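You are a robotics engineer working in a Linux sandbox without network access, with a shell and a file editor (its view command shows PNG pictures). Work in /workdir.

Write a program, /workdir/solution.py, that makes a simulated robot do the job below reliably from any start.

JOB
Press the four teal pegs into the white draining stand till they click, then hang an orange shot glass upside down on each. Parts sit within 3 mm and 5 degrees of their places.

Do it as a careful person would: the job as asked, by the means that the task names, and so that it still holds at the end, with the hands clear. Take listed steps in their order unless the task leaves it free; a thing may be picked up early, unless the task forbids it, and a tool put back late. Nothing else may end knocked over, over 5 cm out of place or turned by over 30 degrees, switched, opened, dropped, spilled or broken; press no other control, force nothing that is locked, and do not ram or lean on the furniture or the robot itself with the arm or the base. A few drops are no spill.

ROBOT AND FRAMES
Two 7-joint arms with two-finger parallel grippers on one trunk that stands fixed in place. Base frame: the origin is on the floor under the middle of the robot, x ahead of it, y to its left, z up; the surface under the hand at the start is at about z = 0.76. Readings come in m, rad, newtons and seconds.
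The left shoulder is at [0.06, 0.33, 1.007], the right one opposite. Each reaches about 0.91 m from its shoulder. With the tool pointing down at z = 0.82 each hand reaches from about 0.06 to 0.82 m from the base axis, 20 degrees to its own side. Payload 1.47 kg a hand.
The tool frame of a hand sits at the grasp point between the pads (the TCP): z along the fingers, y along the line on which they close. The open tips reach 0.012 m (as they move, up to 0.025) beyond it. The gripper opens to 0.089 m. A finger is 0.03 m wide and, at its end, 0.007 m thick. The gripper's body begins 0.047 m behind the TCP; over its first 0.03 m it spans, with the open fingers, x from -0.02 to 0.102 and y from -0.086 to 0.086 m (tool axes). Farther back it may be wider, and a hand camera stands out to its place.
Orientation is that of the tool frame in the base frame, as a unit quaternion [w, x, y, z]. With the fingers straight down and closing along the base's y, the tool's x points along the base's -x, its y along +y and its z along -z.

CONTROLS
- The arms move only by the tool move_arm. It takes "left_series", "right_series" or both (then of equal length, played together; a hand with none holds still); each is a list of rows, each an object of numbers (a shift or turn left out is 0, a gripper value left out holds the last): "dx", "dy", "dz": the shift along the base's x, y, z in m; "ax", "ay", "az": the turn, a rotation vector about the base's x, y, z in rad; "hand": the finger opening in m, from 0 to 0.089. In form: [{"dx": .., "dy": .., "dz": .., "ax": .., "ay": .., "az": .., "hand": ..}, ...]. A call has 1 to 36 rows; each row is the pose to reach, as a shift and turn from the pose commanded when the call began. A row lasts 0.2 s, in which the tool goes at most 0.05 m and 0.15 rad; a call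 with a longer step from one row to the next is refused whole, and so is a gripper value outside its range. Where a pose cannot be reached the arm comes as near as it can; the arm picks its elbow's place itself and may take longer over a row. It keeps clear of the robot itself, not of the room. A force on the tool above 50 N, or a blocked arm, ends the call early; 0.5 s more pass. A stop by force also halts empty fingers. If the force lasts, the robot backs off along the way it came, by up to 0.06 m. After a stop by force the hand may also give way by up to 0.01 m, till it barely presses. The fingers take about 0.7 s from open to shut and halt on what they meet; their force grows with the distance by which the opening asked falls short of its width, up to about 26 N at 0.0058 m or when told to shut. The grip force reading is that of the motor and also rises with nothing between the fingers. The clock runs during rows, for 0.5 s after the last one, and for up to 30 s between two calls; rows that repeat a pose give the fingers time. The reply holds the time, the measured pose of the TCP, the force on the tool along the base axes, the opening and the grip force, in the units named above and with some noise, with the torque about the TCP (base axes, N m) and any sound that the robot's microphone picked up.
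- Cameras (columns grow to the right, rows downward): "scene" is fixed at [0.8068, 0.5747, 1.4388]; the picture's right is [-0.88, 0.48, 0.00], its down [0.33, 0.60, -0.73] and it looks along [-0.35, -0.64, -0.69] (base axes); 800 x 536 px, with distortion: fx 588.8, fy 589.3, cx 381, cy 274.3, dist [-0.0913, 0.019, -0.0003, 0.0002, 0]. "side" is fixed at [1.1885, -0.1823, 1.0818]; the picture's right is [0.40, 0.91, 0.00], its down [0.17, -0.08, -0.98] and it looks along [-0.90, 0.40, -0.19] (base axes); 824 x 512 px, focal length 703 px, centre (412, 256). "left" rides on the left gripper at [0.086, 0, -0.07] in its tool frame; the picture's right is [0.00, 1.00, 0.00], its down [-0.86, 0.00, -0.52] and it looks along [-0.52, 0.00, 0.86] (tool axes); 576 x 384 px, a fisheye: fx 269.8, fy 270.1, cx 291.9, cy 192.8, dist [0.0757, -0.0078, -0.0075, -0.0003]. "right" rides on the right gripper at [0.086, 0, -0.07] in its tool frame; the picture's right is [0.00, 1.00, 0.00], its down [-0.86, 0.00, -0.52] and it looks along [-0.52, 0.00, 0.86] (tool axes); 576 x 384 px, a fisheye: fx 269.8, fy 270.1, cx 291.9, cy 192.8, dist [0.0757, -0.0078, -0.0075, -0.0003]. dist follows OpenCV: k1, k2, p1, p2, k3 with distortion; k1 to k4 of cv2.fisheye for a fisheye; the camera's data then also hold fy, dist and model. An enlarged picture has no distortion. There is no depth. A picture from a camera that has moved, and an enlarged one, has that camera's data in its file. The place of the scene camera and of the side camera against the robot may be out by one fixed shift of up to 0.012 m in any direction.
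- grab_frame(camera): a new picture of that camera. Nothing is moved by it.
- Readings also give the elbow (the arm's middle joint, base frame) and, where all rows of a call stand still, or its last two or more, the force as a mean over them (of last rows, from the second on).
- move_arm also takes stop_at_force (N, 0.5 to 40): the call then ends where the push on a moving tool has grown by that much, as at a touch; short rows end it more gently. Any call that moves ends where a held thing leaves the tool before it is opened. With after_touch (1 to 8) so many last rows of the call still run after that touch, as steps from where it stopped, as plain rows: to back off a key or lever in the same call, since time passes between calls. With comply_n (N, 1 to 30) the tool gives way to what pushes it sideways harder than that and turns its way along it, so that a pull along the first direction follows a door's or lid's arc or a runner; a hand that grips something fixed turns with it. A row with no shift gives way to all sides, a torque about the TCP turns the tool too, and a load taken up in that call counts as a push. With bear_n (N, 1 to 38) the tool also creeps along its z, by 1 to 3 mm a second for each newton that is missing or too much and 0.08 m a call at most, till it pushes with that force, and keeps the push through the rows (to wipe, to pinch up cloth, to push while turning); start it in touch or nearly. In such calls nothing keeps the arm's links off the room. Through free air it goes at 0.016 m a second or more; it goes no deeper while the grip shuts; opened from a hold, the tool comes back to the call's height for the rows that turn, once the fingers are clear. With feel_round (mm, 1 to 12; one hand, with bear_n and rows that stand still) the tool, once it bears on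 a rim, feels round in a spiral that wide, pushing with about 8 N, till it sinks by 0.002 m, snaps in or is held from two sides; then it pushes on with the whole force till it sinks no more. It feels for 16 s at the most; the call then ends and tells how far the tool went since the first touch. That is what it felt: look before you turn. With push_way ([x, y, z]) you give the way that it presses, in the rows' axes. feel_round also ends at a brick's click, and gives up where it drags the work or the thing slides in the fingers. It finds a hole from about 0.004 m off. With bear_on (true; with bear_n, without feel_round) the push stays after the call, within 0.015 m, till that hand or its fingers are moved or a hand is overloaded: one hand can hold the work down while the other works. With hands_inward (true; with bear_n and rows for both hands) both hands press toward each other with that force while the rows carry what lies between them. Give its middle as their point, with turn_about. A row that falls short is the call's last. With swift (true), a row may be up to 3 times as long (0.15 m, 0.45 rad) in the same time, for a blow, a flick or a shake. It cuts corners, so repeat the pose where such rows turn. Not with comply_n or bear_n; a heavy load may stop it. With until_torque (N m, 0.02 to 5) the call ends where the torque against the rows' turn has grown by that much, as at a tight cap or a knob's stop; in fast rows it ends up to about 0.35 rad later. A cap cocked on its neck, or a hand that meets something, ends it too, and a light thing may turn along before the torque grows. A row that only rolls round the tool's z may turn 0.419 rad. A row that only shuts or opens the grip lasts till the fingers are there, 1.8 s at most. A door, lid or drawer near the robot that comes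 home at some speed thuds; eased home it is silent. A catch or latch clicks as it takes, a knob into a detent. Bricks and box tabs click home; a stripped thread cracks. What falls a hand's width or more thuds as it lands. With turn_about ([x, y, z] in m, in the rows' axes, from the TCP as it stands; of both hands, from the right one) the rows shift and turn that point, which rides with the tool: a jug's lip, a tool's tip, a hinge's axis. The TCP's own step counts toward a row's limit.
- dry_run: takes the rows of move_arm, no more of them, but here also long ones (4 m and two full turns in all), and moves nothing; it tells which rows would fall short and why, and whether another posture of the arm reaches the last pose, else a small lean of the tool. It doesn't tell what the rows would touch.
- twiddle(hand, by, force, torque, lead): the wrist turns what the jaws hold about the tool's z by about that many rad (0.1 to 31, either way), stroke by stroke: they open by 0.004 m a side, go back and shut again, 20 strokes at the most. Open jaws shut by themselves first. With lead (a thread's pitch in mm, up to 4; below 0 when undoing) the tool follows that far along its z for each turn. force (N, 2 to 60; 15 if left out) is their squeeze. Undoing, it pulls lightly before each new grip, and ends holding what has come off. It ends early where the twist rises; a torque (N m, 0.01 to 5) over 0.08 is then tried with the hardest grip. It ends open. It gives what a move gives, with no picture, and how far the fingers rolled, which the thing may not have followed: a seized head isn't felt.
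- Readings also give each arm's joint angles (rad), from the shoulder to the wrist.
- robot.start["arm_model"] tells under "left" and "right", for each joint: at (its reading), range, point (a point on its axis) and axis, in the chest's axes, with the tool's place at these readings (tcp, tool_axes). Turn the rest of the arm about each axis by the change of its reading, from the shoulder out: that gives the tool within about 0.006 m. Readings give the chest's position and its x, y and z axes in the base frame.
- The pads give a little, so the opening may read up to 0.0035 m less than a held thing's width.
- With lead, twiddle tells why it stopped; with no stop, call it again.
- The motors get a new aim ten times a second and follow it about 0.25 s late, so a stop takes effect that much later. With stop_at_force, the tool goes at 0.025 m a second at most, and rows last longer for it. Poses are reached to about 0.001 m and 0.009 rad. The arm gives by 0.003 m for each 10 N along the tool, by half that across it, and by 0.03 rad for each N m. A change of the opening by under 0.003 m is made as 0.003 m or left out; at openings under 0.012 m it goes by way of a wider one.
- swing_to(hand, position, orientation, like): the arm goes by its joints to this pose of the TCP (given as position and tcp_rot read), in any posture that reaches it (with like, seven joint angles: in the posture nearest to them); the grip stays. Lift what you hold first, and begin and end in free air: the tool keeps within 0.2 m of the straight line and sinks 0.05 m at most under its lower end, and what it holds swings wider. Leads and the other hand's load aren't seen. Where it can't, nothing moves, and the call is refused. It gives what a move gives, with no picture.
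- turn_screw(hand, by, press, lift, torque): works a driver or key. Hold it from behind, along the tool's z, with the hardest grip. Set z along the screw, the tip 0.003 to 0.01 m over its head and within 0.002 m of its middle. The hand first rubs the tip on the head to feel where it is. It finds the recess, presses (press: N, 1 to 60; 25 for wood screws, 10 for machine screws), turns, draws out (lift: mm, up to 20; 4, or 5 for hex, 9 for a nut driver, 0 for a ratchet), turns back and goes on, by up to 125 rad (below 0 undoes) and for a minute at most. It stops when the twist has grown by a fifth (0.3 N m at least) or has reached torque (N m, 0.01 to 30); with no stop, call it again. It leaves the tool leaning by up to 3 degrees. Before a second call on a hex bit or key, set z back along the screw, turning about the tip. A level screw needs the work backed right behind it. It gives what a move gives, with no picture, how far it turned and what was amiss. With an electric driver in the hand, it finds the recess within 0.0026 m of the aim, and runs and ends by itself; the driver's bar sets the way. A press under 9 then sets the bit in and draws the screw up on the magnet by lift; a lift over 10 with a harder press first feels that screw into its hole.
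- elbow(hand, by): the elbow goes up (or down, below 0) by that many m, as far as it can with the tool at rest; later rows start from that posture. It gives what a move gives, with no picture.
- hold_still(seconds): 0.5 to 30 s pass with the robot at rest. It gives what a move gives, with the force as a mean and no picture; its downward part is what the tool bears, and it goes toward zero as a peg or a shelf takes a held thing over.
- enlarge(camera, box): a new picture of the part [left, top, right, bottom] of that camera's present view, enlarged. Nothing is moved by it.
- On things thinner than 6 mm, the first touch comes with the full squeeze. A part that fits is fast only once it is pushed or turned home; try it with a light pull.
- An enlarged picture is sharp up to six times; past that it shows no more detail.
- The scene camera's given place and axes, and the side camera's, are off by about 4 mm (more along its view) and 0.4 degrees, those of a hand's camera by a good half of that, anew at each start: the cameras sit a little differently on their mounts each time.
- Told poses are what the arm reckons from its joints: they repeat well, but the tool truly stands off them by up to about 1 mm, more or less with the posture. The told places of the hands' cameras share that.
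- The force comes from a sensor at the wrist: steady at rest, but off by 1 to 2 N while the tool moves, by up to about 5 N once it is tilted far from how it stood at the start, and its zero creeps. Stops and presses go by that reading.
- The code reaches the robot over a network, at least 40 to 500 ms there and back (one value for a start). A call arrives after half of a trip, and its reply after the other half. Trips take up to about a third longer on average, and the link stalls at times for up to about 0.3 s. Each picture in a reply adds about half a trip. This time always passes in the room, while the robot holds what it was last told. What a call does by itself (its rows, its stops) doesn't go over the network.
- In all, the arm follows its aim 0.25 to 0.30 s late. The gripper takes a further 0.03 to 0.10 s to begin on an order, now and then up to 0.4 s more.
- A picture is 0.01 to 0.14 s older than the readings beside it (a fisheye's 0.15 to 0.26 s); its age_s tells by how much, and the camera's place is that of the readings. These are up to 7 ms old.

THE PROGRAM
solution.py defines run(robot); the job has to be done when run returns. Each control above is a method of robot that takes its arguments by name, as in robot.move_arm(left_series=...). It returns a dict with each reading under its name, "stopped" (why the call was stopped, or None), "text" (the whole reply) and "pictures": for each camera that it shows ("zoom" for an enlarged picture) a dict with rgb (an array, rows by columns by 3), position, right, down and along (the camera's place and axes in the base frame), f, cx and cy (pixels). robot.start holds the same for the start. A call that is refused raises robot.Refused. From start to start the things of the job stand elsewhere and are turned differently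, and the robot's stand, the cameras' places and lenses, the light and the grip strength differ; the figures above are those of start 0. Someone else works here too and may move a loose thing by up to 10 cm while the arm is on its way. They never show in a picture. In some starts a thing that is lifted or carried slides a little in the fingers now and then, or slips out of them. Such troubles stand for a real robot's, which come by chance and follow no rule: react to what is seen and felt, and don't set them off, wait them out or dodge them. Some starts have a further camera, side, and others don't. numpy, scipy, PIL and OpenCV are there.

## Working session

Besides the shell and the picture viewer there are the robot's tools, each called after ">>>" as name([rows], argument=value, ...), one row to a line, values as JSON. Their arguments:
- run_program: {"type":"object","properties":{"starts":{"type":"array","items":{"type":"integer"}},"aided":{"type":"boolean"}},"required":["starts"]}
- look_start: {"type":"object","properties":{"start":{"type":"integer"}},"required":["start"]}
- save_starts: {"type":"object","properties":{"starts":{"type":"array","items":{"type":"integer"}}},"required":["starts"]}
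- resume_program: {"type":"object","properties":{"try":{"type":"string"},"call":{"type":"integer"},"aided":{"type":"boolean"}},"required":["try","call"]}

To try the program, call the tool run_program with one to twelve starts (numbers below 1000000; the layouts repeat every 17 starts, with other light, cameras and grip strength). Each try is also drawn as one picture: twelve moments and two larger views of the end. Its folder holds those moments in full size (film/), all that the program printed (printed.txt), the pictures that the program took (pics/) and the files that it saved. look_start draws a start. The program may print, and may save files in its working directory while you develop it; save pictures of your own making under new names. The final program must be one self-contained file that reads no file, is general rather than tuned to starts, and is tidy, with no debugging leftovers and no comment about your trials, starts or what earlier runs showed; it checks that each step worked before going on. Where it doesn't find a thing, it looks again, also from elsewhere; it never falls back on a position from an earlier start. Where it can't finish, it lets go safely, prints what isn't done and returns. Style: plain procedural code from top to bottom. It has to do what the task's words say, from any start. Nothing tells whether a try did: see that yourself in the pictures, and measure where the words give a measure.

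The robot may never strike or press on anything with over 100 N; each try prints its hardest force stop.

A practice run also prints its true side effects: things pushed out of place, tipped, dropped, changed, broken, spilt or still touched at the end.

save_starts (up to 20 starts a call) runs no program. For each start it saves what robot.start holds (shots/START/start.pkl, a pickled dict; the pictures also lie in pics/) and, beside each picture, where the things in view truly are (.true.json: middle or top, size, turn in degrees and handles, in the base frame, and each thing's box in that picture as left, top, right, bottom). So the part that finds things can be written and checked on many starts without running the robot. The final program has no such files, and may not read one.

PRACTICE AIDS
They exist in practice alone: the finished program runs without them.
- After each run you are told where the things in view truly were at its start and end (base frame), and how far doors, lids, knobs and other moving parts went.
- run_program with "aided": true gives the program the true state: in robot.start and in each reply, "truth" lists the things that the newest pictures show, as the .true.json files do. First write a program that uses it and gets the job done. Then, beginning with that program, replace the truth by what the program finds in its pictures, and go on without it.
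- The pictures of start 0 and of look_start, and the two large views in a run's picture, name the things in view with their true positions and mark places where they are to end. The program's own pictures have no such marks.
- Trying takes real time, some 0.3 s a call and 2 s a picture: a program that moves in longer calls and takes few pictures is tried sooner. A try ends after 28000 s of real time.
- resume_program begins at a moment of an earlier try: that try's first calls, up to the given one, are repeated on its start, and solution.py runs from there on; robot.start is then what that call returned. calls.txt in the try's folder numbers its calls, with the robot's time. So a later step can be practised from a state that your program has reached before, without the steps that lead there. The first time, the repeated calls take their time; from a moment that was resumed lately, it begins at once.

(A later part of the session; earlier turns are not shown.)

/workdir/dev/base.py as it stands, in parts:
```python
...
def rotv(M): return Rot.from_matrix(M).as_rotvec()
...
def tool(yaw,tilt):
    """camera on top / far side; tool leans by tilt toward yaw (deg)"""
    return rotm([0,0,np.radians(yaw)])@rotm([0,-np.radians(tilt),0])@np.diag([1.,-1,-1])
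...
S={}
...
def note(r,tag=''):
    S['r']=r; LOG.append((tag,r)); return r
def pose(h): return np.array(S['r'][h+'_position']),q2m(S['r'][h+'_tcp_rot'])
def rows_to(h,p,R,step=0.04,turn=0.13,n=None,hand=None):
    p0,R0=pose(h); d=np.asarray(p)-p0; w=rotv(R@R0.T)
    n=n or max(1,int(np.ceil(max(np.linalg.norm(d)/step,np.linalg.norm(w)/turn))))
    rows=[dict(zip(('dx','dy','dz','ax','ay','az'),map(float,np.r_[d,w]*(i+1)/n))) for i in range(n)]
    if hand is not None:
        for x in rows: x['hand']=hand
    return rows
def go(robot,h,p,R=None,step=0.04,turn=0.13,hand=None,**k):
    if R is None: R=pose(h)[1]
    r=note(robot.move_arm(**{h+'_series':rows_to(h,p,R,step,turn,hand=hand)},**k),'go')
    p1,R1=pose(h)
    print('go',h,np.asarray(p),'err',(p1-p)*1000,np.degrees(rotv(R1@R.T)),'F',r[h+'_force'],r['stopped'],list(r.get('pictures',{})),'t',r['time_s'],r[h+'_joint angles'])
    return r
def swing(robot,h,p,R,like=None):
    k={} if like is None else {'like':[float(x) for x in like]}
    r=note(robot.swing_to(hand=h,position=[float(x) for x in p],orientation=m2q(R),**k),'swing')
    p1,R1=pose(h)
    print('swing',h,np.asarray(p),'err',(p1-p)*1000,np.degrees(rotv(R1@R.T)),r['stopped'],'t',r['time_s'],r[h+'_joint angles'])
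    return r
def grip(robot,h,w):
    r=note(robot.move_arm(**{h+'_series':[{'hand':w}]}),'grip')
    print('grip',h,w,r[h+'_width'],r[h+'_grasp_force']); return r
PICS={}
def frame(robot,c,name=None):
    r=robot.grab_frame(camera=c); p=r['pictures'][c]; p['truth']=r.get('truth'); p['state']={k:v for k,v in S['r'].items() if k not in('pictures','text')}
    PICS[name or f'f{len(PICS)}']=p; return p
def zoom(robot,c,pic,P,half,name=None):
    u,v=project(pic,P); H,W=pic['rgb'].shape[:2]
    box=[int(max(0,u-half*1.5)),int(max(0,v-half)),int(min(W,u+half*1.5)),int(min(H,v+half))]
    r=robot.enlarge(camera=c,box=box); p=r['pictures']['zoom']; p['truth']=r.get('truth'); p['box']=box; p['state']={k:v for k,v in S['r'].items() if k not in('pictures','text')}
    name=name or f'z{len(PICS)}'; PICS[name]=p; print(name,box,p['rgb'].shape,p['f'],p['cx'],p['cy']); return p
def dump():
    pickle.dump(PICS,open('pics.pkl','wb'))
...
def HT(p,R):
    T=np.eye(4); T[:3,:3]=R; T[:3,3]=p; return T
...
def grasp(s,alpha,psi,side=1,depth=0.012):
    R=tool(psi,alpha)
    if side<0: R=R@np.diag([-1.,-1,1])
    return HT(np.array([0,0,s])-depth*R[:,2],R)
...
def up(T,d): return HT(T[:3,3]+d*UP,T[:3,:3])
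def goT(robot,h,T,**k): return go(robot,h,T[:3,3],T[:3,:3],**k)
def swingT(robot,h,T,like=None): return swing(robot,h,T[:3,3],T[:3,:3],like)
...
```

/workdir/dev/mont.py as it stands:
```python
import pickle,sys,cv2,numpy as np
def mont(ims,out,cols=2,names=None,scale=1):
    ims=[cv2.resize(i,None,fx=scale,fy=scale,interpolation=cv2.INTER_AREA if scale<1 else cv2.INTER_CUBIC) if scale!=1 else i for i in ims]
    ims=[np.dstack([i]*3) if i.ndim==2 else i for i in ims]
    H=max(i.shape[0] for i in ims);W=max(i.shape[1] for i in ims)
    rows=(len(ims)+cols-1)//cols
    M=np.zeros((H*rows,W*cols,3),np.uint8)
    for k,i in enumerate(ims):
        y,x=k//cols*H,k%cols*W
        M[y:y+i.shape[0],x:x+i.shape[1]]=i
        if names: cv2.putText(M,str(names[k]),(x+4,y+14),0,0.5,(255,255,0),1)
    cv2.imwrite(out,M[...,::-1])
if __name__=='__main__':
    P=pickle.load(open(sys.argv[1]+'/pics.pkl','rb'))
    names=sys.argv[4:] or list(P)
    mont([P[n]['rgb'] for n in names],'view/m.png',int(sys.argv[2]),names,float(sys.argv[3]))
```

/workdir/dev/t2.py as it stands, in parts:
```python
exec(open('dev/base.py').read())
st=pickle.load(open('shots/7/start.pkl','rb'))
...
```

```bash
cd /workdir; sed -e "s/, (\[0.5[04][59], [-0-9.]*, 0.801\], 0, [-0-9.]*, \[0.769, 0.833\])//g" -e "s/(\[0.619, [-0-9.]*, 0.811\], 0, -90.0, \[0.771, 0.852\]), //g" runs/004_start7/printed.txt | grep -v "^   >> \[\"right joints allow a turn about the tool's z of: [^\"]*\"\] " | cut -c1-230 | head -90; python3 dev/mont.py runs/004_start7 3 0.7 pre held0 held_sd over over_z over_sc gheld hB hB2 h_sd h_sc gover gover_z gover2_z gdone_z
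```

```text
swing right [ 0.6133 -0.136   0.9779] err [ 0.1731 -0.5466  0.3077] [-0.0432  0.0327 -0.181 ] None t 3.6 [0.36, 0.08, -0.024, 2.128, -0.003, 0.412, 0.01]
grip right 0.045 0.0451 0.1
go right [ 0.6133 -0.136   0.8979] err [-0.5269  0.7534 -0.3923] [-0.0432  0.0327 -0.181 ] F [0.3, -0.3, -0.4] None [] t 6.1 [0.358, 0.218, -0.019, 2.211, -0.005, 0.19, 0.016]
go right [ 0.6133 -0.136   0.8579] err [ 0.3731 -0.5466  0.1077] [ 0.0521 -0.0937  0.4367] F [0.3, -0.2, -0.1] None [] t 7.7 [0.339, 0.305, 0.0, 2.231, 0.01, 0.082, -0.012]
go right [ 0.6133 -0.136   0.8579] err [-0.3269  1.0534  0.3077] [ 0.055  -0.0631 -0.0474] F [0.2, -0.3, 0.4] None [] t 8.7 [0.36, 0.304, -0.021, 2.231, 0.002, 0.082, 0.01]
grip right 0.0 0.0269 28.1
held_sd [333, 353, 513, 473] (512, 824, 3) 3001.0 365.1 -413.9
go right [ 0.6133 -0.136   0.8779] err [ 0.4731 -0.3466 -0.1923] [ 0.055  -0.0631 -0.0474] F [-0.1, 0.1, -0.3] None [] t 11.6 [0.356, 0.26, -0.019, 2.222, 0.002, 0.134, 0.007]
go right [ 0.6133 -0.136   0.9079] err [-0.8269 -0.3466 -0.3923] [-0.0907  0.137  -0.0669] F [0.1, -0.3, -0.2] None [] t 12.4 [0.36, 0.195, -0.021, 2.206, -0.003, 0.22, 0.012]
go right [ 0.7093 -0.136   0.9059] err [0.6731 0.8534 0.4077] [-0.0907  0.137  -0.0669] F [0.0, 0.1, -0.1] None [] t 13.7 [0.279, 0.466, 0.01, 1.808, 0.047, 0.349, -0.082]
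over_z [217, 183, 367, 283] (576, 576, 3) 985.1 287.6 133.2
go right [ 0.7093 -0.136   0.8799] err [-0.1269 -0.3466  0.9077] [ 0.0964 -0.3107 -0.039 ] F [-0.1, 0.1, 0.2] None [] t 14.8 [0.274, 0.504, 0.017, 1.834, 0.051, 0.274, -0.089]
go right [ 0.7093 -0.136   0.8799] err [-0.2269 -0.2466 -1.1923] [0.3431 0.1795 0.5344] F [0.0, 0.1, 0.0] None [] t 15.7 [0.258, 0.51, 0.033, 1.829, 0.061, 0.283, -0.11]
over_sc [123, 301, 258, 391] (538, 800, 3) 3957.9 1511.1 -150.2
TRUTH [([0.715, -0.135, 0.832], 0, -89.0, [0.791, 0.873])]
go right [ 0.7091 -0.1362  0.8777] err [ 0.  -0.3  0.8] [-0.3999 -0.027  -0.1595] F [0.1, -0.2, 0.0] None [] t 16.8 [0.284, 0.51, 0.007, 1.831, 0.044, 0.281, -0.082]
[0.7091, -0.1365, 0.8785] [0.03, 0.01, 0.02] 0.0269
go right [ 0.7091 -0.1365  0.8775] err [-0.2 -0.2 -0.4] [ 0.1075 -0.1967 -0.1433] F [0.4, -0.1, -0.1] None [] t 17.6 [0.274, 0.51, 0.017, 1.838, 0.051, 0.269, -0.089]
[0.7089, -0.1367, 0.8771] [0.03, 0.05, 0.03] 0.0269
go right [ 0.7089 -0.1367  0.8761] err [0.  0.  0.3] [-0.109   0.2462 -0.062 ] F [-0.1, -0.2, 0.0] None [] t 18.4 [0.276, 0.513, 0.016, 1.831, 0.051, 0.279, -0.087]
[0.7089, -0.1367, 0.8764] [0.04, -0.02, -0.01] 0.0269
go right [ 0.7089 -0.1367  0.8754] err [-0.1  0.1  0.6] [-0.0907  0.137  -0.0669] F [0.1, -0.2, 1.7] None [] t 19.4 [0.274, 0.513, 0.016, 1.834, 0.051, 0.274, -0.089]
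[0.7088, -0.1366, 0.876] [0.03, 0.03, 0.0] 0.0269
go right [ 0.7088 -0.1366  0.875 ] err [0.1 0.  1. ] [-0.0907  0.137  -0.0669] F [-0.3, -0.2, 3.4] None [] t 20.3 [0.274, 0.513, 0.016, 1.833, 0.051, 0.274, -0.089]
[0.7089, -0.1366, 0.876] [0.0, 0.07, 0.0] 0.0269
go right [ 0.7089 -0.1366  0.875 ] err [ 0.5  0.3 -1.2] [ 0.4351 -0.1419 -0.0555] F [-0.7, -0.3, 0.0] None [] t 21.9 [0.264, 0.518, 0.028, 1.838, 0.059, 0.258, -0.098]
[0.7094, -0.1363, 0.8738] [0.07, 0.02, 0.02] 0.0269
go right [ 0.7094 -0.1363  0.8728] err [ 0.   0.  -0.5] [ 0.2027 -0.3231  0.4746] F [0.4, 1.5, 0.5] None [] t 23.6 [0.26, 0.52, 0.031, 1.84, 0.058, 0.253, -0.108]
[0.7094, -0.1363, 0.8723] [0.22, -0.05, 0.03] 0.0269
go right [ 0.7094 -0.1363  0.8713] err [-0.2  0.   0.5] [ 0.2056 -0.2924 -0.0097] F [0.8, 2.5, 0.9] None [] t 24.4 [0.271, 0.52, 0.021, 1.84, 0.054, 0.255, -0.093]
[0.7092, -0.1363, 0.8718] [0.2, -0.04, 0.01] 0.0269
go right [ 0.7092 -0.1363  0.8708] err [-0.6  0.  -1.1] [-0.3567  0.2048 -0.0113] F [0.1, 2.7, 1.2] None [] t 25.2 [0.281, 0.524, 0.01, 1.833, 0.045, 0.267, -0.084]
[0.7086, -0.1363, 0.8697] [0.19, 0.02, 0.0] 0.0269
go right [ 0.7086 -0.1363  0.8687] err [ 0.3 -0.3  0.1] [-0.1382  0.2413  0.0472] F [-0.4, 2.8, 0.9] None [] t 26.1 [0.271, 0.525, 0.019, 1.834, 0.052, 0.264, -0.093]
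[0.7089, -0.1366, 0.8688] [0.18, 0.02, -0.01] 0.0269
go right [ 0.7089 -0.1366  0.8678] err [-0.3  0.  -0.6] [-0.0756 -0.085  -0.4335] F [-0.4, 1.7, 0.4] None [] t 26.9 [0.283, 0.527, 0.009, 1.841, 0.047, 0.25, -0.079]
[0.7086, -0.1366, 0.8672] [0.14, 0.05, 0.0] 0.0269
go right [ 0.7086 -0.1366  0.8662] err [ 0.3 -0.5  1. ] [-0.0108  0.1503  0.0715] F [-1.2, 0.9, 0.3] None [] t 27.8 [0.267, 0.529, 0.023, 1.836, 0.054, 0.257, -0.096]
[0.7089, -0.1371, 0.8672] [0.09, 0.1, 0.01] 0.0269
go right [ 0.7089 -0.1371  0.8662] err [0.  0.1 0.4] [ 0.0367  0.046  -0.0425] F [-0.9, 0.6, 0.7] None [] t 28.6 [0.269, 0.529, 0.021, 1.838, 0.052, 0.251, -0.094]
[0.7089, -0.137, 0.8666] [0.05, 0.02, -0.01] 0.0269
go right [ 0.7089 -0.137   0.8656] err [0. 0. 1.] [ 0.0367  0.046  -0.0425] F [-0.7, 0.3, 1.9] None [] t 29.4 [0.271, 0.531, 0.021, 1.84, 0.051, 0.25, -0.093]
[0.7089, -0.137, 0.8666] [0.04, 0.0, 0.0] 0.0269
go right [ 0.7089 -0.137   0.8656] err [0.1 0.1 0.9] [ 0.0367  0.046  -0.0425] F [-0.8, 0.2, 3.3] None [] t 30.3 [0.271, 0.531, 0.021, 1.84, 0.051, 0.25, -0.093]
[0.709, -0.1369, 0.8665] [0.03, 0.04, 0.0] 0.0269
go right [ 0.709  -0.1369  0.8655] err [0.2 0.1 0.9] [ 0.0599 -0.0924 -0.0292] F [-1.0, 0.1, 4.4] None [] t 31.1 [0.271, 0.531, 0.021, 1.838, 0.051, 0.248, -0.093]
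[0.7092, -0.1368, 0.8664] [0.01, 0.07, -0.01] 0.0269
go right [ 0.7092 -0.1368  0.8654] err [0.5 0.2 0.8] [ 0.0782 -0.2016 -0.0341] F [-1.1, 0.2, 5.4] None [] t 31.9 [0.271, 0.532, 0.021, 1.838, 0.051, 0.246, -0.093]
[0.7097, -0.1366, 0.8662] [0.02, 0.05, -0.01] 0.0269
go right [ 0.7097 -0.1366  0.8652] err [0.3 0.3 0.9] [-0.0603 -0.2247  0.0459] F [-1.0, 0.7, 6.3] None [] t 32.8 [0.274, 0.534, 0.017, 1.834, 0.049, 0.248, -0.091]
[0.71, -0.1363, 0.8661] [0.17, 0.11, 0.04] 0.0269
go right [ 0.71   -0.1363  0.8651] err [-0.1  0.   1. ] [-0.1511 -0.3521  0.0117] F [-0.5, 0.1, 7.1] None [] t 33.6 [0.276, 0.534, 0.014, 1.838, 0.047, 0.243, -0.089]
[0.7099, -0.1363, 0.8661] [0.11, 0.07, 0.03] 0.0269
go right [ 0.7099 -0.1363  0.8651] err [1.2 0.2 1.1] [-0.04    0.1454  0.1806] F [-0.6, 0.1, 8.0] None [] t 34.5 [0.271, 0.538, 0.019, 1.826, 0.051, 0.258, -0.093]
[0.7111, -0.1361, 0.8662] [0.05, 0.03, 0.0] 0.0269
TRUTH [([0.717, -0.135, 0.82], 0, -90.0, [0.779, 0.86])]
in_sc [123, 301, 258, 391] (538, 800, 3) 3957.9 1511.1 -150.2
grip right 0.045 0.0451 0.1
go right [ 0.7093 -0.136   0.9959] err [-2.0269 -0.8466 -8.6923] [0.1589 0.6577 0.0222] F [0.1, -0.2, -0.3] None [] t 37.6 [0.267, 0.356, 0.019, 1.721, 0.04, 0.553, -0.075]
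TRUTH [([0.716, -0.135, 0.82], 0, -89.0, [0.779, 0.86])]
swing left [0.5413 0.0958 0.9643] err [ 0.1889  0.1008 -0.5763] [-0.1512 -0.0492  0.165 ] None t 41.3 [0.565, 0.003, -0.113, 2.171, 0.0, 0.618, 0.002]
grip left 0.066 0.0659 0.0
go left [0.5413 0.0958 0.8743] err [-0.3111  0.0008  0.8237] [-0.0528  0.0235 -0.3047] F [-0.1, 0.4, 0.2] None [] t 43.5 [0.55, 0.152, -0.096, 2.274, 0.045, 0.368, -0.042]
go left [0.5413 0.0958 0.8343] err [-0.0111  0.0008 -0.7763] [0.0095 0.1454 0.1755] F [-0.1, 0.4, 0.0] None [] t 45.3 [0.541, 0.246, -0.084, 2.295, 0.066, 0.255, -0.045]
grip left 0.0 0.0451 27.9
go left [0.5413 0.0958 0.9543] err [ 0.1889 -0.1992  0.0237] [0.0095 0.1454 0.1755] F [-0.1, 0.1, -0.6] None [] t 49.3 [0.546, 0.017, -0.094, 2.182, 0.003, 0.595, 0.0]
TRUTH [([0.546, 0.094, 0.922], 0, -90.0, [0.89, 0.954]), ([0.831, 0.3, 0.794], 180, -163.0, [0.762, 0.826])]
go right [ 0.7077 -0.1367  1.0391] err [-0.4  0.2 -0.4] [0. 0. 0.] F [0.1, 0.2, 0.1] None [] t 50.6 [0.265, 0.316, 0.021, 1.63, 0.037, 0.682, -0.068]
swing right [ 0.4686 -0.1278  0.9307] err [ 0.1263 -0.6456  0.2883] [ 0.1412 -0.17    0.1015] None t 53.3 [-0.166, 0.38, 0.035, 2.339, 1.524, 1.672, 0.958]
grip right 0.066 0.0664 0.1
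go left [0.4863 0.0271 0.9687] err [0.7748 0.8198 0.47  ] [ 0.3041 -0.4086  0.2081] F [-0.5, 0.4, -0.4] None [] t 56.9 [0.471, 0.017, -0.106, 2.215, 1.131, 0.89, 0.047]
TRUTH [([0.481, 0.001, 0.95], 59, -35.0, [0.907, 0.993])]
expect [0.48 0.   0.95 1.  ]
every row is in reach
go right [ 0.4735 -0.0282  0.939 ] err [ 0.2135  0.3201 -0.2048] [-0.2172  0.0605  0.0924] F [0.1, 0.0, 0.2] None [] t 60.2 [-0.021, 0.37, 0.169, 2.323, 1.745, 1.508, 0.972]
h_sd [228, 122, 528, 322] (512, 824, 3) 1800.6 499.0 343.0
h_sc [257, 192, 557, 392] (538, 800, 3) 1817.3 330.0 221.3
grip right 0.0 0.0403 27.8
[-0.7, 0.6, -0.2] [0.5, -0.4, 0.3]
TRUTH [([0.481, 0.001, 0.95], 60, -36.0, [0.907, 0.993])]
grip left 0.066 0.0659 0.0
   >> ["left joints allow a turn about the tool's z of: [2.967, -2.967]"] ['stopped', 'text', "left joints allow a turn about the tool's z of", 'truth', 'pictures']
TRUTH [([0.481, 0.001, 0.95], 60, -36.0, [0.907, 0.993])]
go left [0.4847 0.1036 1.0331] err [-0.8325 -0.5522  0.2534] [ 0.094  -0.1198 -0.175 ] F [-0.5, 0.2, 0.2] None [] t 65.5 [0.365, -0.134, -0.199, 2.201, 0.958, 1.112, 0.129]
go left [0.45 0.25 1.  ] err [ 0.7  0.9 -0.1] [-0.1342  0.0158  0.2184] F [-0.2, 0.2, -0.3] None [] t 67.8 [0.274, -0.389, -0.049, 2.377, -0.068, 0.984, 0.262]
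swing right [ 0.7093 -0.136   1.0044] err [-0.2269 -0.0466 -0.1923] [-0.0615  0.1419 -0.1761] None t 72.4 [0.155, 0.346, 0.15, 1.693, -0.051, 0.585, -0.012]
TRUTH [([0.715, -0.135, 0.973], 178, 173.0, [0.94, 1.006])]
go right [ 0.7093 -0.136   0.9344] err [-0.1269 -0.4466 -0.1923] [ 0.0197 -0.2113  0.1843] F [0.3, 0.1, -0.1] None [] t 73.8 [0.161, 0.424, 0.138, 1.794, -0.068, 0.4, -0.007]
gover_z [177, 177, 402, 327] (576, 576, 3) 613.3 294.6 134.7
TRUTH [([0.715, -0.135, 0.903], 179, 174.0, [0.87, 0.935])]
```

View /workdir/view/m.png

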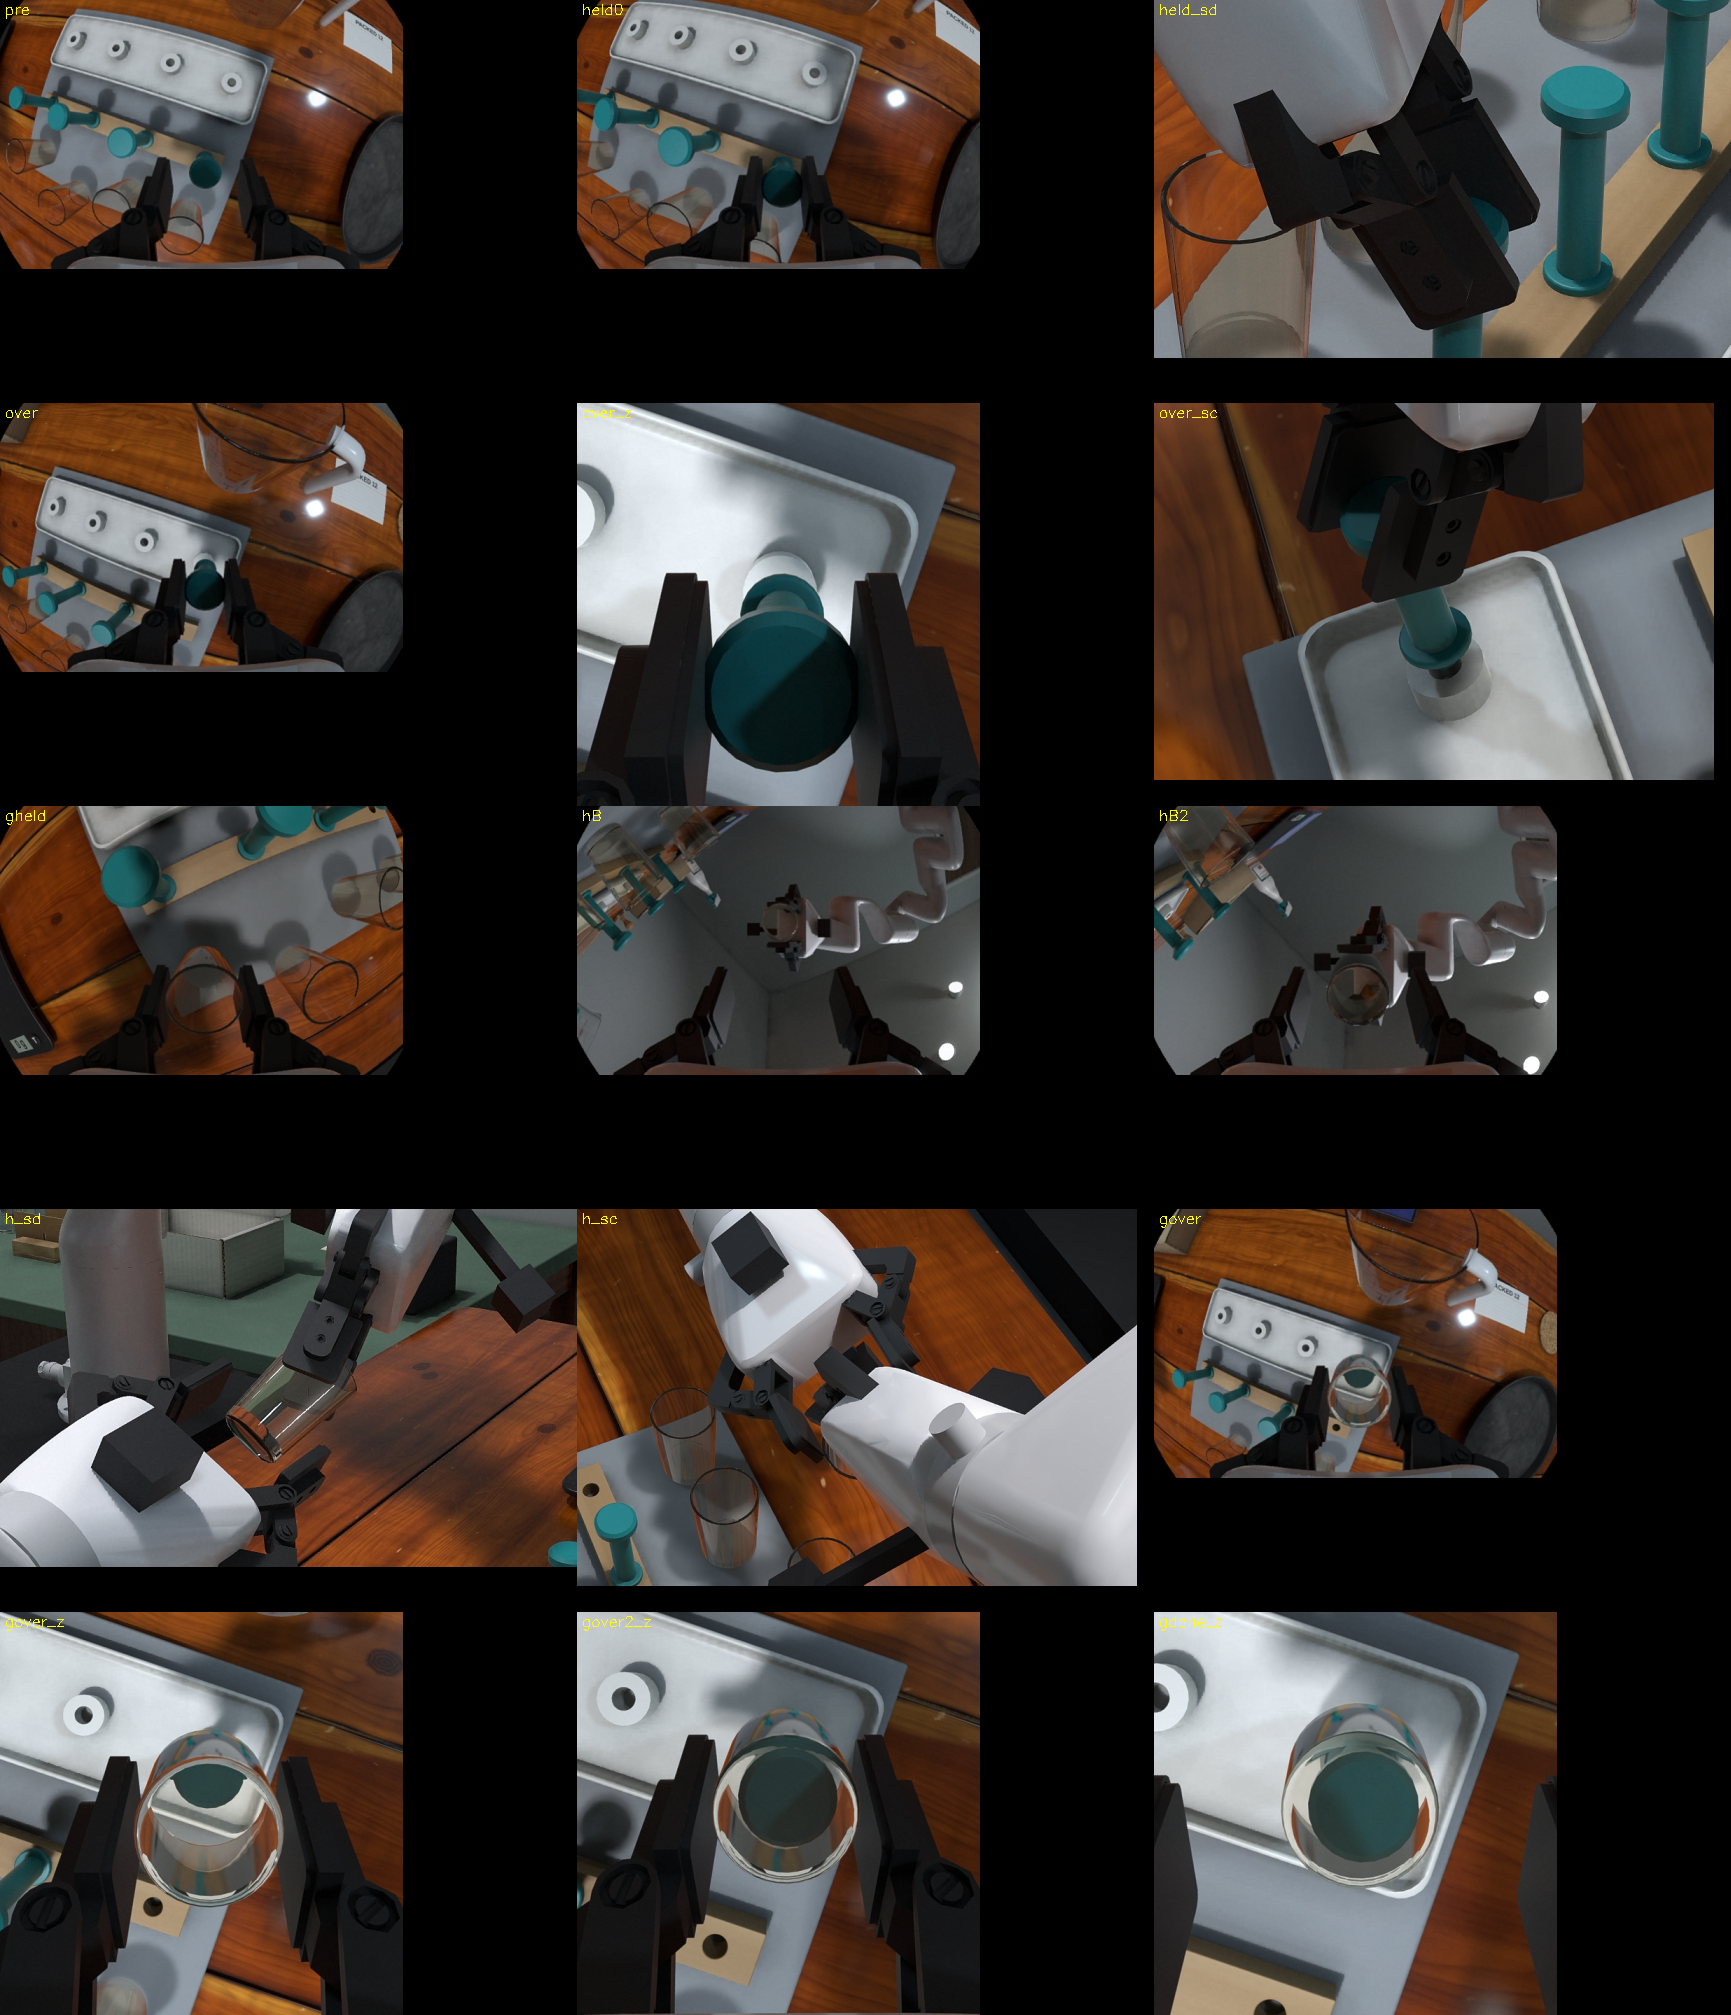

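```bash
cd /workdir; python3 - <<'E'
s=open('dev/base.py').read()
s=s.replace("p0,R0=pose(h); d=np.asarray(p)-p0","p0,R0=S.get(h) or pose(h); d=np.asarray(p)-p0")
s=s.replace("""    p1,R1=pose(h)
    print('go',h,np.asarray(p),'err',(p1-p)*1000,np.degrees(rotv(R1@R.T)),'F',r[h+'_force'],r['stopped'],list(r.get('pictures',{})),'t',r['time_s'],r[h+'_joint angles'])""","""    p1,R1=pose(h); S[h]=None if (r['stopped'] or 'bear_n' in k) else (np.array(p),R)
    if S.get('v',1): print('go',h,np.asarray(p),'err',((p1-p)*1000).round(1),np.degrees(rotv(R1@R.T)).round(1),'F',r[h+'_force'],extra(r))""")
s=s.replace("""    p1,R1=pose(h)
    print('swing'""","""    p1,R1=pose(h); S[h]=(np.array(p),R)
    print('swing'""")
s+='''
def extra(r): return [l for l in r['text'].split('\\n') if not l.startswith(('left_','right_','chest','time_s','left joints','right joints'))]
def cur(h): return HT(*pose(h))
def truth(robot,name,near=None,cam='scene'):
    r=robot.grab_frame(camera=cam)
    L=[t for t in r['truth'] if name in t['name']]
    if near is not None: L=sorted(L,key=lambda t:np.linalg.norm(np.array(t['centre'])-near))[:1]
    print('TRUTH',[(t['centre'],t['tilt'],t['yaw'],t['foot_top_z']) for t in L],[(t['centre'],t['yaw']) for t in r['truth'] if 'stand' in t['name']])
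'''
open('dev/base.py','w').write(s)
E
cat > dev/e3.py <<'E'
def run(robot):
    note(robot.start)
    sc=robot.start['pictures']['scene']
    for h,y,off in(('right',-0.134,[0,0,0]),('right',-0.058,[0.002,0,0]),('left',0.094,[0,0.002,0]),('left',0.018,[-0.003,0,0])):
        print('=====',h,y,off)
        G=grasp(0.0765,30,19 if h=='right' else -22)
        T=HT([0.619,y,0.771],np.eye(3))@G
        S['v']=0
        swingT(robot,h,up(T,0.12),[0.3,0.5,0,1.7,0,0.5,0]); grip(robot,h,0.045)
        goT(robot,h,up(T,0.04)); goT(robot,h,T,step=0.01)
        grip(robot,h,0.0)
        goT(robot,h,up(T,0.02),step=0.005); goT(robot,h,up(T,0.05))
        c=np.array([0.715,y,0.789])
        T=HT(c+off,np.eye(3))@G
        goT(robot,h,up(T,0.03));S['v']=1; goT(robot,h,up(T,0.004)); truth(robot,'peg',c)
        r=goT(robot,h,up(T,-0.016),step=0.002,stop_at_force=6); truth(robot,'peg',c)
        if pose(h)[0][2]>T[2,3]-0.004:
            r=note(robot.move_arm(**{h+'_series':[{}]*3},bear_n=10,feel_round=4,push_way=[0,0,-1])); S[h]=None
            print(extra(r),pose(h)[0]-T[:3,3],r[h+'_force']); truth(robot,'peg',c)
        if y in(-0.134,0.094):
            for k in range(25):
                S.setdefault(h,None); p0,R0=S[h] or pose(h)
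                r=go(robot,h,p0-[0,0,0.0007],R0); print('     z',pose(h)[0][2]-T[2,3])
                if r[h+'_force'][2]>38 or 'click' in r['text']: break
        else:
            for F in(20,30,38):
                r=note(robot.move_arm(**{h+'_series':[{}]*6},bear_n=F,push_way=[0,0,-1])); S[h]=None
                print(F,extra(r),pose(h)[0]-T[:3,3],r[h+'_force'])
                if 'click' in r['text']: break
        truth(robot,'peg',c); zoom(robot,'side',robot.start['pictures']['side'],c+[0,0,0.01],40)
        grip(robot,h,0.045); goT(robot,h,up(T,0.12)); truth(robot,'peg',c)
        if y==-0.058: swing(robot,h,[0.45,-0.25,1.0],tool(0,10))
    dump()
E
cat dev/base.py dev/e3.py > solution.py
```

```text
(no output)
```

>>> run_program(starts=[7], aided=true)

```text
start 7: the program ran to its end; ended at 179 s after 133 calls; force stops 0; side effects: none; picture: runs/005_start7/film.png
truly, at the start (base frame, m): orange shot glass middle [0.545, 0.094, 0.801], turned -90.0 degrees; orange shot glass middle [0.509, 0.019, 0.801], turned 140.0 degrees; orange shot glass middle [0.545, -0.058, 0.801], turned -90.0 degrees; orange shot glass middle [0.545, -0.134, 0.801], turned -90.0 degrees; teal peg middle [0.619, 0.094, 0.811], turned -90.0 degrees; teal peg middle [0.619, 0.018, 0.811], turned -90.0 degrees; teal peg middle [0.619, -0.058, 0.811], turned -90.0 degrees; teal peg middle [0.619, -0.134, 0.811], turned -90.0 degrees; kitchen scale tare button middle [0.544, 0.345, 0.779], slid to -0.0 (shut 0.0, open 0.002); kitchen scale middle [0.63, 0.4, 0.769], turned -90.0 degrees; grey work board middle [0.64, -0.02, 0.771], turned -90.0 degrees
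truly, at the end (base frame, m): orange shot glass middle [0.545, 0.094, 0.801], turned -90.0 degrees; orange shot glass middle [0.509, 0.019, 0.801], turned 140.0 degrees; orange shot glass middle [0.545, -0.058, 0.801], turned -90.0 degrees; orange shot glass middle [0.545, -0.134, 0.801], turned -90.0 degrees; teal peg middle [0.715, 0.092, 0.82], turned -85.0 degrees; teal peg middle [0.863, -0.058, 0.772], turned 93.0 degrees; teal peg middle [0.716, -0.06, 0.819], turned -96.0 degrees; teal peg middle [0.716, -0.136, 0.82], turned -93.0 degrees; white draining stand middle [0.716, -0.022, 0.779], turned -90.0 degrees; grey work board middle [0.64, -0.02, 0.771], turned -90.0 degrees; measuring jug middle [0.86, -0.15, 0.832], turned -100.0 degrees; shot glass middle [0.831, 0.3, 0.794], turned -163.0 degrees; ink pad middle [0.993, -0.09, 0.768], turned -90.0 degrees; round tray middle [0.66, -0.48, 0.772], turned -90.0 degrees; shot glass middle [0.884, 0.303, 0.794], turned 115.0 degrees; spare carton top flap middle [0.825, 0.377, 0.828], turned to -0.0 degrees (shut 0.0, open 100.0)
truly, parts that move: kitchen scale tare button slides from 0 (shut) to 2 (open) mm: -0 at the start, -0 to -0 on the way, -0 at the end; ink pad lid turns from 0 (shut) to 180 (open) degrees: 180 at the start, 180 to 180 on the way, 180 at the end; spare carton front wall turns from 0 (shut) to 90 (open) degrees: -0 at the start, -0 to -0 on the way, -0 at the end; spare carton top flap turns from 0 (shut) to 100 (open) degrees: -0 at the start, -0 to -0 on the way, -0 at the end
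F [-2.1, 0.7, 14.7] []
     z -0.010592304845413292
go left [0.7093 0.094  0.8509] err [ 3.7 -1.1 14.3] [-0.3 -1.2 -0.1] F [-2.5, 0.8, 15.7] []
     z -0.01069230484541328
go left [0.7093 0.094  0.8502] err [ 3.8 -1.1 15. ] [-0.3 -1.2 -0.1] F [-2.3, 0.5, 15.9] []
     z -0.01069230484541328
go left [0.7093 0.094  0.8495] err [ 3.7 -1.  15.6] [-0.4 -1.4 -0. ] F [-1.9, 0.5, 16.7] []
     z -0.01079230484541327
go left [0.7093 0.094  0.8488] err [ 3.7 -1.  16.3] [-0.4 -1.4 -0. ] F [-2.2, 0.8, 18.0] []
     z -0.01079230484541327
TRUTH [([0.717, 0.091, 0.819], 4, -89.0, [0.777, 0.861])] [([0.716, -0.022, 0.779], -90.0)]
z2 [563, 334, 683, 414] (512, 824, 3) 4501.5 -938.4 -499.2
grip left 0.045 0.0451 0.0
go left [0.7094 0.0982 0.9959] err [-0.3  0.3 -1. ] [ 0.2 -0.3 -0.2] F [0.1, 0.1, -0.1] []
TRUTH [([0.715, 0.092, 0.82], 0, -85.0, [0.779, 0.86])] [([0.716, -0.022, 0.779], -90.0)]
===== left 0.018 [-0.003, 0, 0]
swing left [0.6134 0.0202 0.9779] err [0.2631 0.3524 0.4077] [-0.1046  0.0221  0.12  ] None t 138.8 [0.553, 0.232, -0.035, 1.927, -0.134, 0.468, 0.243]
grip left 0.045 0.0451 0.0
grip left 0.0 0.0269 27.9
go left [0.7064 0.0202 0.8799] err [-0.4  0.1  0.7] [-0.   0.3  0. ] F [-0.2, 0.2, -0.5] []
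TRUTH [([0.712, 0.018, 0.834], 0, -90.0, [0.793, 0.875])] [([0.716, -0.022, 0.779], -90.0)]
go left [0.7064 0.0202 0.8599] err [-0.1 -0.3 16.1] [-0.1 -0.2  0.1] F [0.3, 0.3, 0.4] ["stopped in row 8 (left hand): the force on the tool changed by as much as was asked; the commanded pose now lies on the row's line, as far along as the tool got"]
TRUTH [([0.712, 0.018, 0.83], 1, -90.0, [0.789, 0.87])] [([0.716, -0.022, 0.779], -90.0)]
['the left tool went since the first touch: [-0.0008, -0.0011, -0.0016]'] [-0.0004 -0.0014 -0.0016] [-0.5, -0.1, 7.6]
TRUTH [([0.711, 0.017, 0.83], 2, -88.0, [0.788, 0.871])] [([0.716, -0.022, 0.779], -90.0)]
20 [] [ 0.0031 -0.0032 -0.0021] [0.2, 0.5, 18.5]
30 [] [ 0.0075 -0.0038 -0.0035] [3.5, 0.3, 28.2]
38 ['stops so far: 1', 'stopped in row 6 (left hand): the arm was blocked; the commanded pose is now the measured one'] [ 0.0082 -0.0042 -0.0195] [-0.5, 0.3, 0.9]
TRUTH [([0.718, 0.015, 0.829], 11, -86.0, [0.786, 0.872])] [([0.716, -0.022, 0.779], -90.0)]
z3 [539, 373, 659, 453] (512, 824, 3) 4501.5 -784.8 -748.8
grip left 0.045 0.0448 0.0
go left [0.7064 0.0202 0.9959] err [ 1.5  0.1 -2. ] [ 0.2  0.1 -0.2] F [0.0, 0.1, 0.0] ['stops so far: 1']
TRUTH [([0.715, 0.092, 0.82], 0, -85.0, [0.779, 0.86])] [([0.716, -0.022, 0.779], -90.0)]
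```

```bash
cd /workdir; cut -c1-330 runs/005_start7/printed.txt | grep -v "^grip\|^swing" | sed -e 's/go [a-z]* \[[^]]*\]//' | head -120
```

```text
===== right -0.134 [0, 0, 0]
 err [ 0.2  0.4 -0.4] [-0.1  0.  -0.1] F [0.1, -0.5, 0.1] []
TRUTH [([0.715, -0.134, 0.833], 0, -90.0, [0.792, 0.873])] [([0.715, -0.02, 0.779], -90.0)]
 err [ 0.1  0.2 13.9] [-0.1  0.  -0.1] F [0.4, -0.2, -0.3] ["stopped in row 7 (right hand): the force on the tool changed by as much as was asked; the commanded pose now lies on the row's line, as far along as the tool got"]
TRUTH [([0.715, -0.134, 0.827], 0, -90.0, [0.786, 0.868])] [([0.715, -0.02, 0.779], -90.0)]
['the right tool went since the first touch: [-0.0004, -0.0005, -0.0016]'] [ 0.0008  0.0001 -0.0109] [-1.0, 3.6, 7.4]
TRUTH [([0.716, -0.134, 0.82], 1, -89.0, [0.779, 0.86])] [([0.715, -0.02, 0.779], -90.0)]
 err [0.4 0.2 0.6] [-0.3  0.1 -0.9] F [-0.8, 3.7, 8.7] []
     z -0.010992304845413248
 err [0.4 0.  1.3] [-0.2  0.1 -1.1] F [-1.3, 2.9, 9.6] []
     z -0.010992304845413248
 err [0.4 0.  2. ] [-0.2  0.1 -1.1] F [-1.4, 2.9, 9.7] []
     z -0.010992304845413248
 err [ 0.4 -0.1  2.7] [-0.1  0.1 -1.1] F [-1.7, 2.8, 10.6] []
     z -0.010992304845413248
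 err [ 0.5 -0.1  3.4] [-0.1  0.1 -1.1] F [-2.3, 2.5, 11.8] []
     z -0.010992304845413248
 err [ 0.5 -0.3  3.9] [-0.1  0.1 -1.1] F [-1.8, 2.7, 11.7] []
     z -0.011192304845413226
 err [ 0.7 -0.3  4.5] [-0.2  0.  -1.1] F [-2.5, 2.6, 12.8] []
     z -0.011292304845413215
 err [ 1.1 -0.2  5.5] [-0.2 -0.1 -1.1] F [-3.0, 2.3, 13.8] []
     z -0.010992304845413248
 err [ 1.2 -0.3  6.2] [-0.2 -0.1 -1.1] F [-2.7, 2.5, 13.6] []
     z -0.010992304845413248
 err [ 1.4 -0.2  6.8] [-0.2 -0.2 -1.3] F [-2.5, 2.1, 14.5] []
     z -0.011092304845413237
 err [ 1.7 -0.5  7.4] [-0.2 -0.3 -1.3] F [-2.8, 2.2, 15.5] []
     z -0.011192304845413226
 err [ 1.8 -0.5  8.1] [-0.2 -0.3 -1.3] F [-2.6, 2.2, 15.5] []
     z -0.011192304845413226
 err [ 2.7 -0.3  8.6] [-0.1 -0.4 -1.3] F [-2.4, 2.0, 16.1] []
     z -0.011392304845413204
 err [ 3.1 -0.3  9.2] [-0.2 -0.6 -1.3] F [-2.4, 1.8, 17.2] []
     z -0.011492304845413304
 err [ 3.2 -0.3  9.9] [-0.2 -0.6 -1.3] F [-2.4, 1.8, 17.2] []
     z -0.011492304845413304
 err [ 2.9 -0.4 10.6] [-0.1 -0.8 -1.3] F [-1.4, 2.1, 17.8] []
     z -0.011492304845413304
 err [ 3.8 -0.2 11.1] [-0.1 -0.7 -1.3] F [-2.7, 1.7, 18.7] []
     z -0.011692304845413282
 err [ 3.9 -0.3 11.8] [-0.1 -0.8 -1.2] F [-1.8, 2.2, 18.9] []
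     z -0.011692304845413282
 err [ 3.9 -0.3 12.4] [-0.1 -0.8 -1.2] F [-2.1, 2.0, 19.9] []
     z -0.01179230484541327
 err [ 4.  -0.4 13.1] [-0.1 -0.9 -1.2] F [-2.0, 2.2, 19.8] []
     z -0.01179230484541327
 err [ 4.1 -0.4 13.7] [-0.1 -1.  -1.3] F [-1.7, 2.0, 20.8] []
     z -0.01189230484541326
 err [ 4.1 -0.3 14.2] [-0.1 -1.  -1.3] F [-1.6, 1.7, 21.6] []
     z -0.012092304845413238
 err [ 4.1 -0.3 14.9] [-0.  -1.1 -1.3] F [-1.6, 1.7, 21.5] []
     z -0.012092304845413238
 err [ 4.3 -0.4 15.6] [-0.2 -1.1 -1.3] F [-2.2, 1.5, 23.0] []
     z -0.012092304845413238
 err [ 4.7 -0.6 16.2] [-0.1 -1.3 -1.3] F [-2.4, 1.4, 23.9] []
     z -0.012192304845413227
TRUTH [([0.718, -0.135, 0.819], 4, -90.0, [0.778, 0.861])] [([0.716, -0.021, 0.779], -90.0)]
z0 [477, 476, 597, 512] (512, 824, 3) 4829.7 -446.3 -1245.9
 err [-0.2 -4.4 -7.3] [-0.7  0.7 -1.3] F [0.3, -0.3, 0.1] []
TRUTH [([0.716, -0.135, 0.82], 0, -97.0, [0.779, 0.86])] [([0.716, -0.021, 0.779], -90.0)]
===== right -0.058 [0.002, 0, 0]
 err [ 0.2 -0.1  1. ] [-0.2  0.   0.3] F [0.4, -0.1, 0.1] []
TRUTH [([0.717, -0.058, 0.834], 1, -90.0, [0.793, 0.875])] [([0.716, -0.021, 0.779], -90.0)]
 err [ 0.4  0.7 15.8] [-0.2  0.   0.3] F [0.3, 0.1, 0.8] ["stopped in row 7 (right hand): the force on the tool changed by as much as was asked; the commanded pose now lies on the row's line, as far along as the tool got"]
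TRUTH [([0.717, -0.058, 0.829], 1, -90.0, [0.789, 0.87])] [([0.716, -0.021, 0.779], -90.0)]
['the right tool went since the first touch: [-0.0001, -0.0004, -0.0088]', 'stopped in row 3 (right hand): it sank and bears again, or is held from two sides; the commanded pose is now the measured one'] [ 0.0011  0.0002 -0.0093] [0.2, 0.2, 1.8]
TRUTH [([0.717, -0.058, 0.82], 3, -90.0, [0.779, 0.861])] [([0.716, -0.021, 0.779], -90.0)]
20 [] [ 0.0046  0.0012 -0.0105] [-2.8, -1.8, 17.7]
30 [] [ 0.0063  0.0025 -0.0178] [-4.2, -1.9, 24.6]
38 ['heard: snap'] [ 0.0049  0.0015 -0.048 ] [-1.4, -1.2, 16.3]
TRUTH [([0.716, -0.059, 0.819], 0, -96.0, [0.778, 0.859])] [([0.716, -0.021, 0.779], -90.0)]
z1 [511, 419, 631, 499] (512, 824, 3) 4501.5 -605.6 -1043.2
 err [ -3.8  -0.9 -15.1] [ 0.1  0.3 -0.1] F [0.6, 0.2, 0.7] []
TRUTH [([0.716, -0.059, 0.819], 0, -96.0, [0.778, 0.859])] [([0.716, -0.021, 0.779], -90.0)]
===== left 0.094 [0, 0.002, 0]
 err [ 0.4 -0.1  0.5] [-0.   0.  -0.1] F [-0.6, 0.2, -0.2] []
TRUTH [([0.716, 0.096, 0.834], 0, -90.0, [0.793, 0.874])] [([0.716, -0.021, 0.779], -90.0)]
 err [ 0.5  0.5 16.4] [-0.   0.  -0.1] F [-0.2, 0.5, 0.7] ["stopped in row 6 (left hand): the force on the tool changed by as much as was asked; the commanded pose now lies on the row's line, as far along as the tool got"]
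TRUTH [([0.716, 0.096, 0.83], 1, -90.0, [0.789, 0.87])] [([0.716, -0.021, 0.779], -90.0)]
['the left tool went since the first touch: [-0.001, -0.0044, -0.0099]', 'stopped in row 3 (left hand): it sank and bears again, or is held from two sides; the commanded pose is now the measured one'] [-0.0001 -0.0042 -0.0096] [-0.1, 0.2, 0.6]
TRUTH [([0.715, 0.092, 0.82], 1, -89.0, [0.779, 0.861])] [([0.715, -0.021, 0.779], -90.0)]
 err [0.1 0.  0.6] [ 0.  -0.1 -0.1] F [-0.4, 0.3, 1.6] []
     z -0.00969230484541328
 err [0.1 0.1 1.3] [-0.  -0.2 -0. ] F [-0.6, 0.3, 3.2] []
     z -0.00969230484541328
 err [0.1 0.1 2. ] [-0.  -0.2 -0. ] F [-0.7, 0.5, 3.3] []
     z -0.00969230484541328
 err [0.1 0.1 2.6] [-0.  -0.2 -0. ] F [-1.4, 0.6, 4.3] []
     z -0.009792304845413269
 err [0.2 0.1 3.3] [-0.  -0.2 -0. ] F [-1.8, 1.0, 5.4] []
     z -0.009792304845413269
 err [0.3 0.  4. ] [-0.  -0.2 -0. ] F [-1.7, 0.9, 5.4] []
     z -0.009792304845413269
 err [0.5 0.  4.7] [-0.  -0.2 -0. ] F [-2.3, 1.1, 6.4] []
     z -0.009792304845413269
 err [ 1.1 -0.5  5.5] [-0.1 -0.4 -0. ] F [-2.3, 1.2, 7.4] []
     z -0.00969230484541328
 err [ 1.2 -0.5  6.2] [-0.2 -0.4 -0. ] F [-2.3, 1.1, 7.4] []
     z -0.00969230484541328
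 err [ 1.2 -0.5  6.9] [-0.2 -0.4 -0. ] F [-2.1, 1.1, 8.3] []
     z -0.00969230484541328
 err [ 1.3 -0.5  7.5] [-0.2 -0.6 -0. ] F [-2.5, 1.3, 9.4] []
     z -0.009792304845413269
 err [ 1.6 -0.6  8.2] [-0.2 -0.6 -0. ] F [-2.6, 1.4, 10.5] []
     z -0.009792304845413269
 err [ 1.3 -0.3  8.7] [-0.2 -0.7 -0. ] F [-2.6, 1.3, 10.3] []
     z -0.009992304845413247
 err [ 2.1 -0.8  9.5] [-0.2 -0.7 -0. ] F [-2.6, 1.5, 10.8] []
     z -0.009892304845413258
 err [ 2.3 -0.8 10.1] [-0.3 -0.9 -0. ] F [-2.6, 1.4, 11.9] []
     z -0.009992304845413247
 err [ 2.4 -0.8 10.8] [-0.3 -0.9 -0. ] F [-2.3, 1.3, 11.8] []
     z -0.009992304845413247
 err [ 2.8 -0.7 11.1] [-0.3 -0.9 -0. ] F [-2.4, 1.2, 12.6] []
     z -0.010392304845413203
 err [ 2.6 -0.7 11.8] [-0.3 -1.  -0. ] F [-1.4, 0.5, 12.5] []
     z -0.010392304845413203
 err [ 3.3 -0.9 12.3] [-0.4 -1.  -0.1] F [-2.5, 1.0, 14.2] []
     z -0.010592304845413292
```

```bash
cd /workdir; cat > dev/e4.py <<'E'
def zbox(robot,c,box,name):
    r=robot.enlarge(camera=c,box=box); p=r['pictures']['zoom']; p['truth']=r.get('truth'); p['box']=box; p['hand']=c; p['state']={k:v for k,v in S['r'].items() if k not in('pictures','text')}
    PICS[name]=p
def run(robot):
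    note(robot.start); S['v']=0
    btn=[t for t in robot.start['truth'] if 'button' in t['name']][0]['centre']
    sx,sy=btn[0]+0.171,btn[1]-0.365
    print(sx,sy)
    go(robot,'right',[0.36,-0.36,1.05])
    for h,sg in(('left',1),('right',-1)):
        for k,(dx,dy,yaw) in enumerate({'left':[(-0.31,0.17,0),(-0.14,0.20,-25),(-0.12,0.02,-30)],'right':[(-0.31,-0.05,0),(-0.12,-0.12,25)]}[h]):
            R=tool(yaw,31); p=np.array([sx+dx,sy+dy,1.10])-R@[0.086,0,-0.07]
            if k==0: swing(robot,h,p,R,[0.3,0,0,2,0,0.5,0])
            else: go(robot,h,p,R)
            frame(robot,h,f'{h}{k}')['hand']=h
            for j,b in enumerate(([110,10,300,200],[284,10,474,200],[197,140,387,330])): zbox(robot,h,b,f'{h}{k}_{j}')
        if h=='left': go(robot,h,[0.40,0.40,1.05],tool(0,10))
    dump()
E
cat dev/base.py dev/e4.py > solution.py
```

```text
(no output)
```

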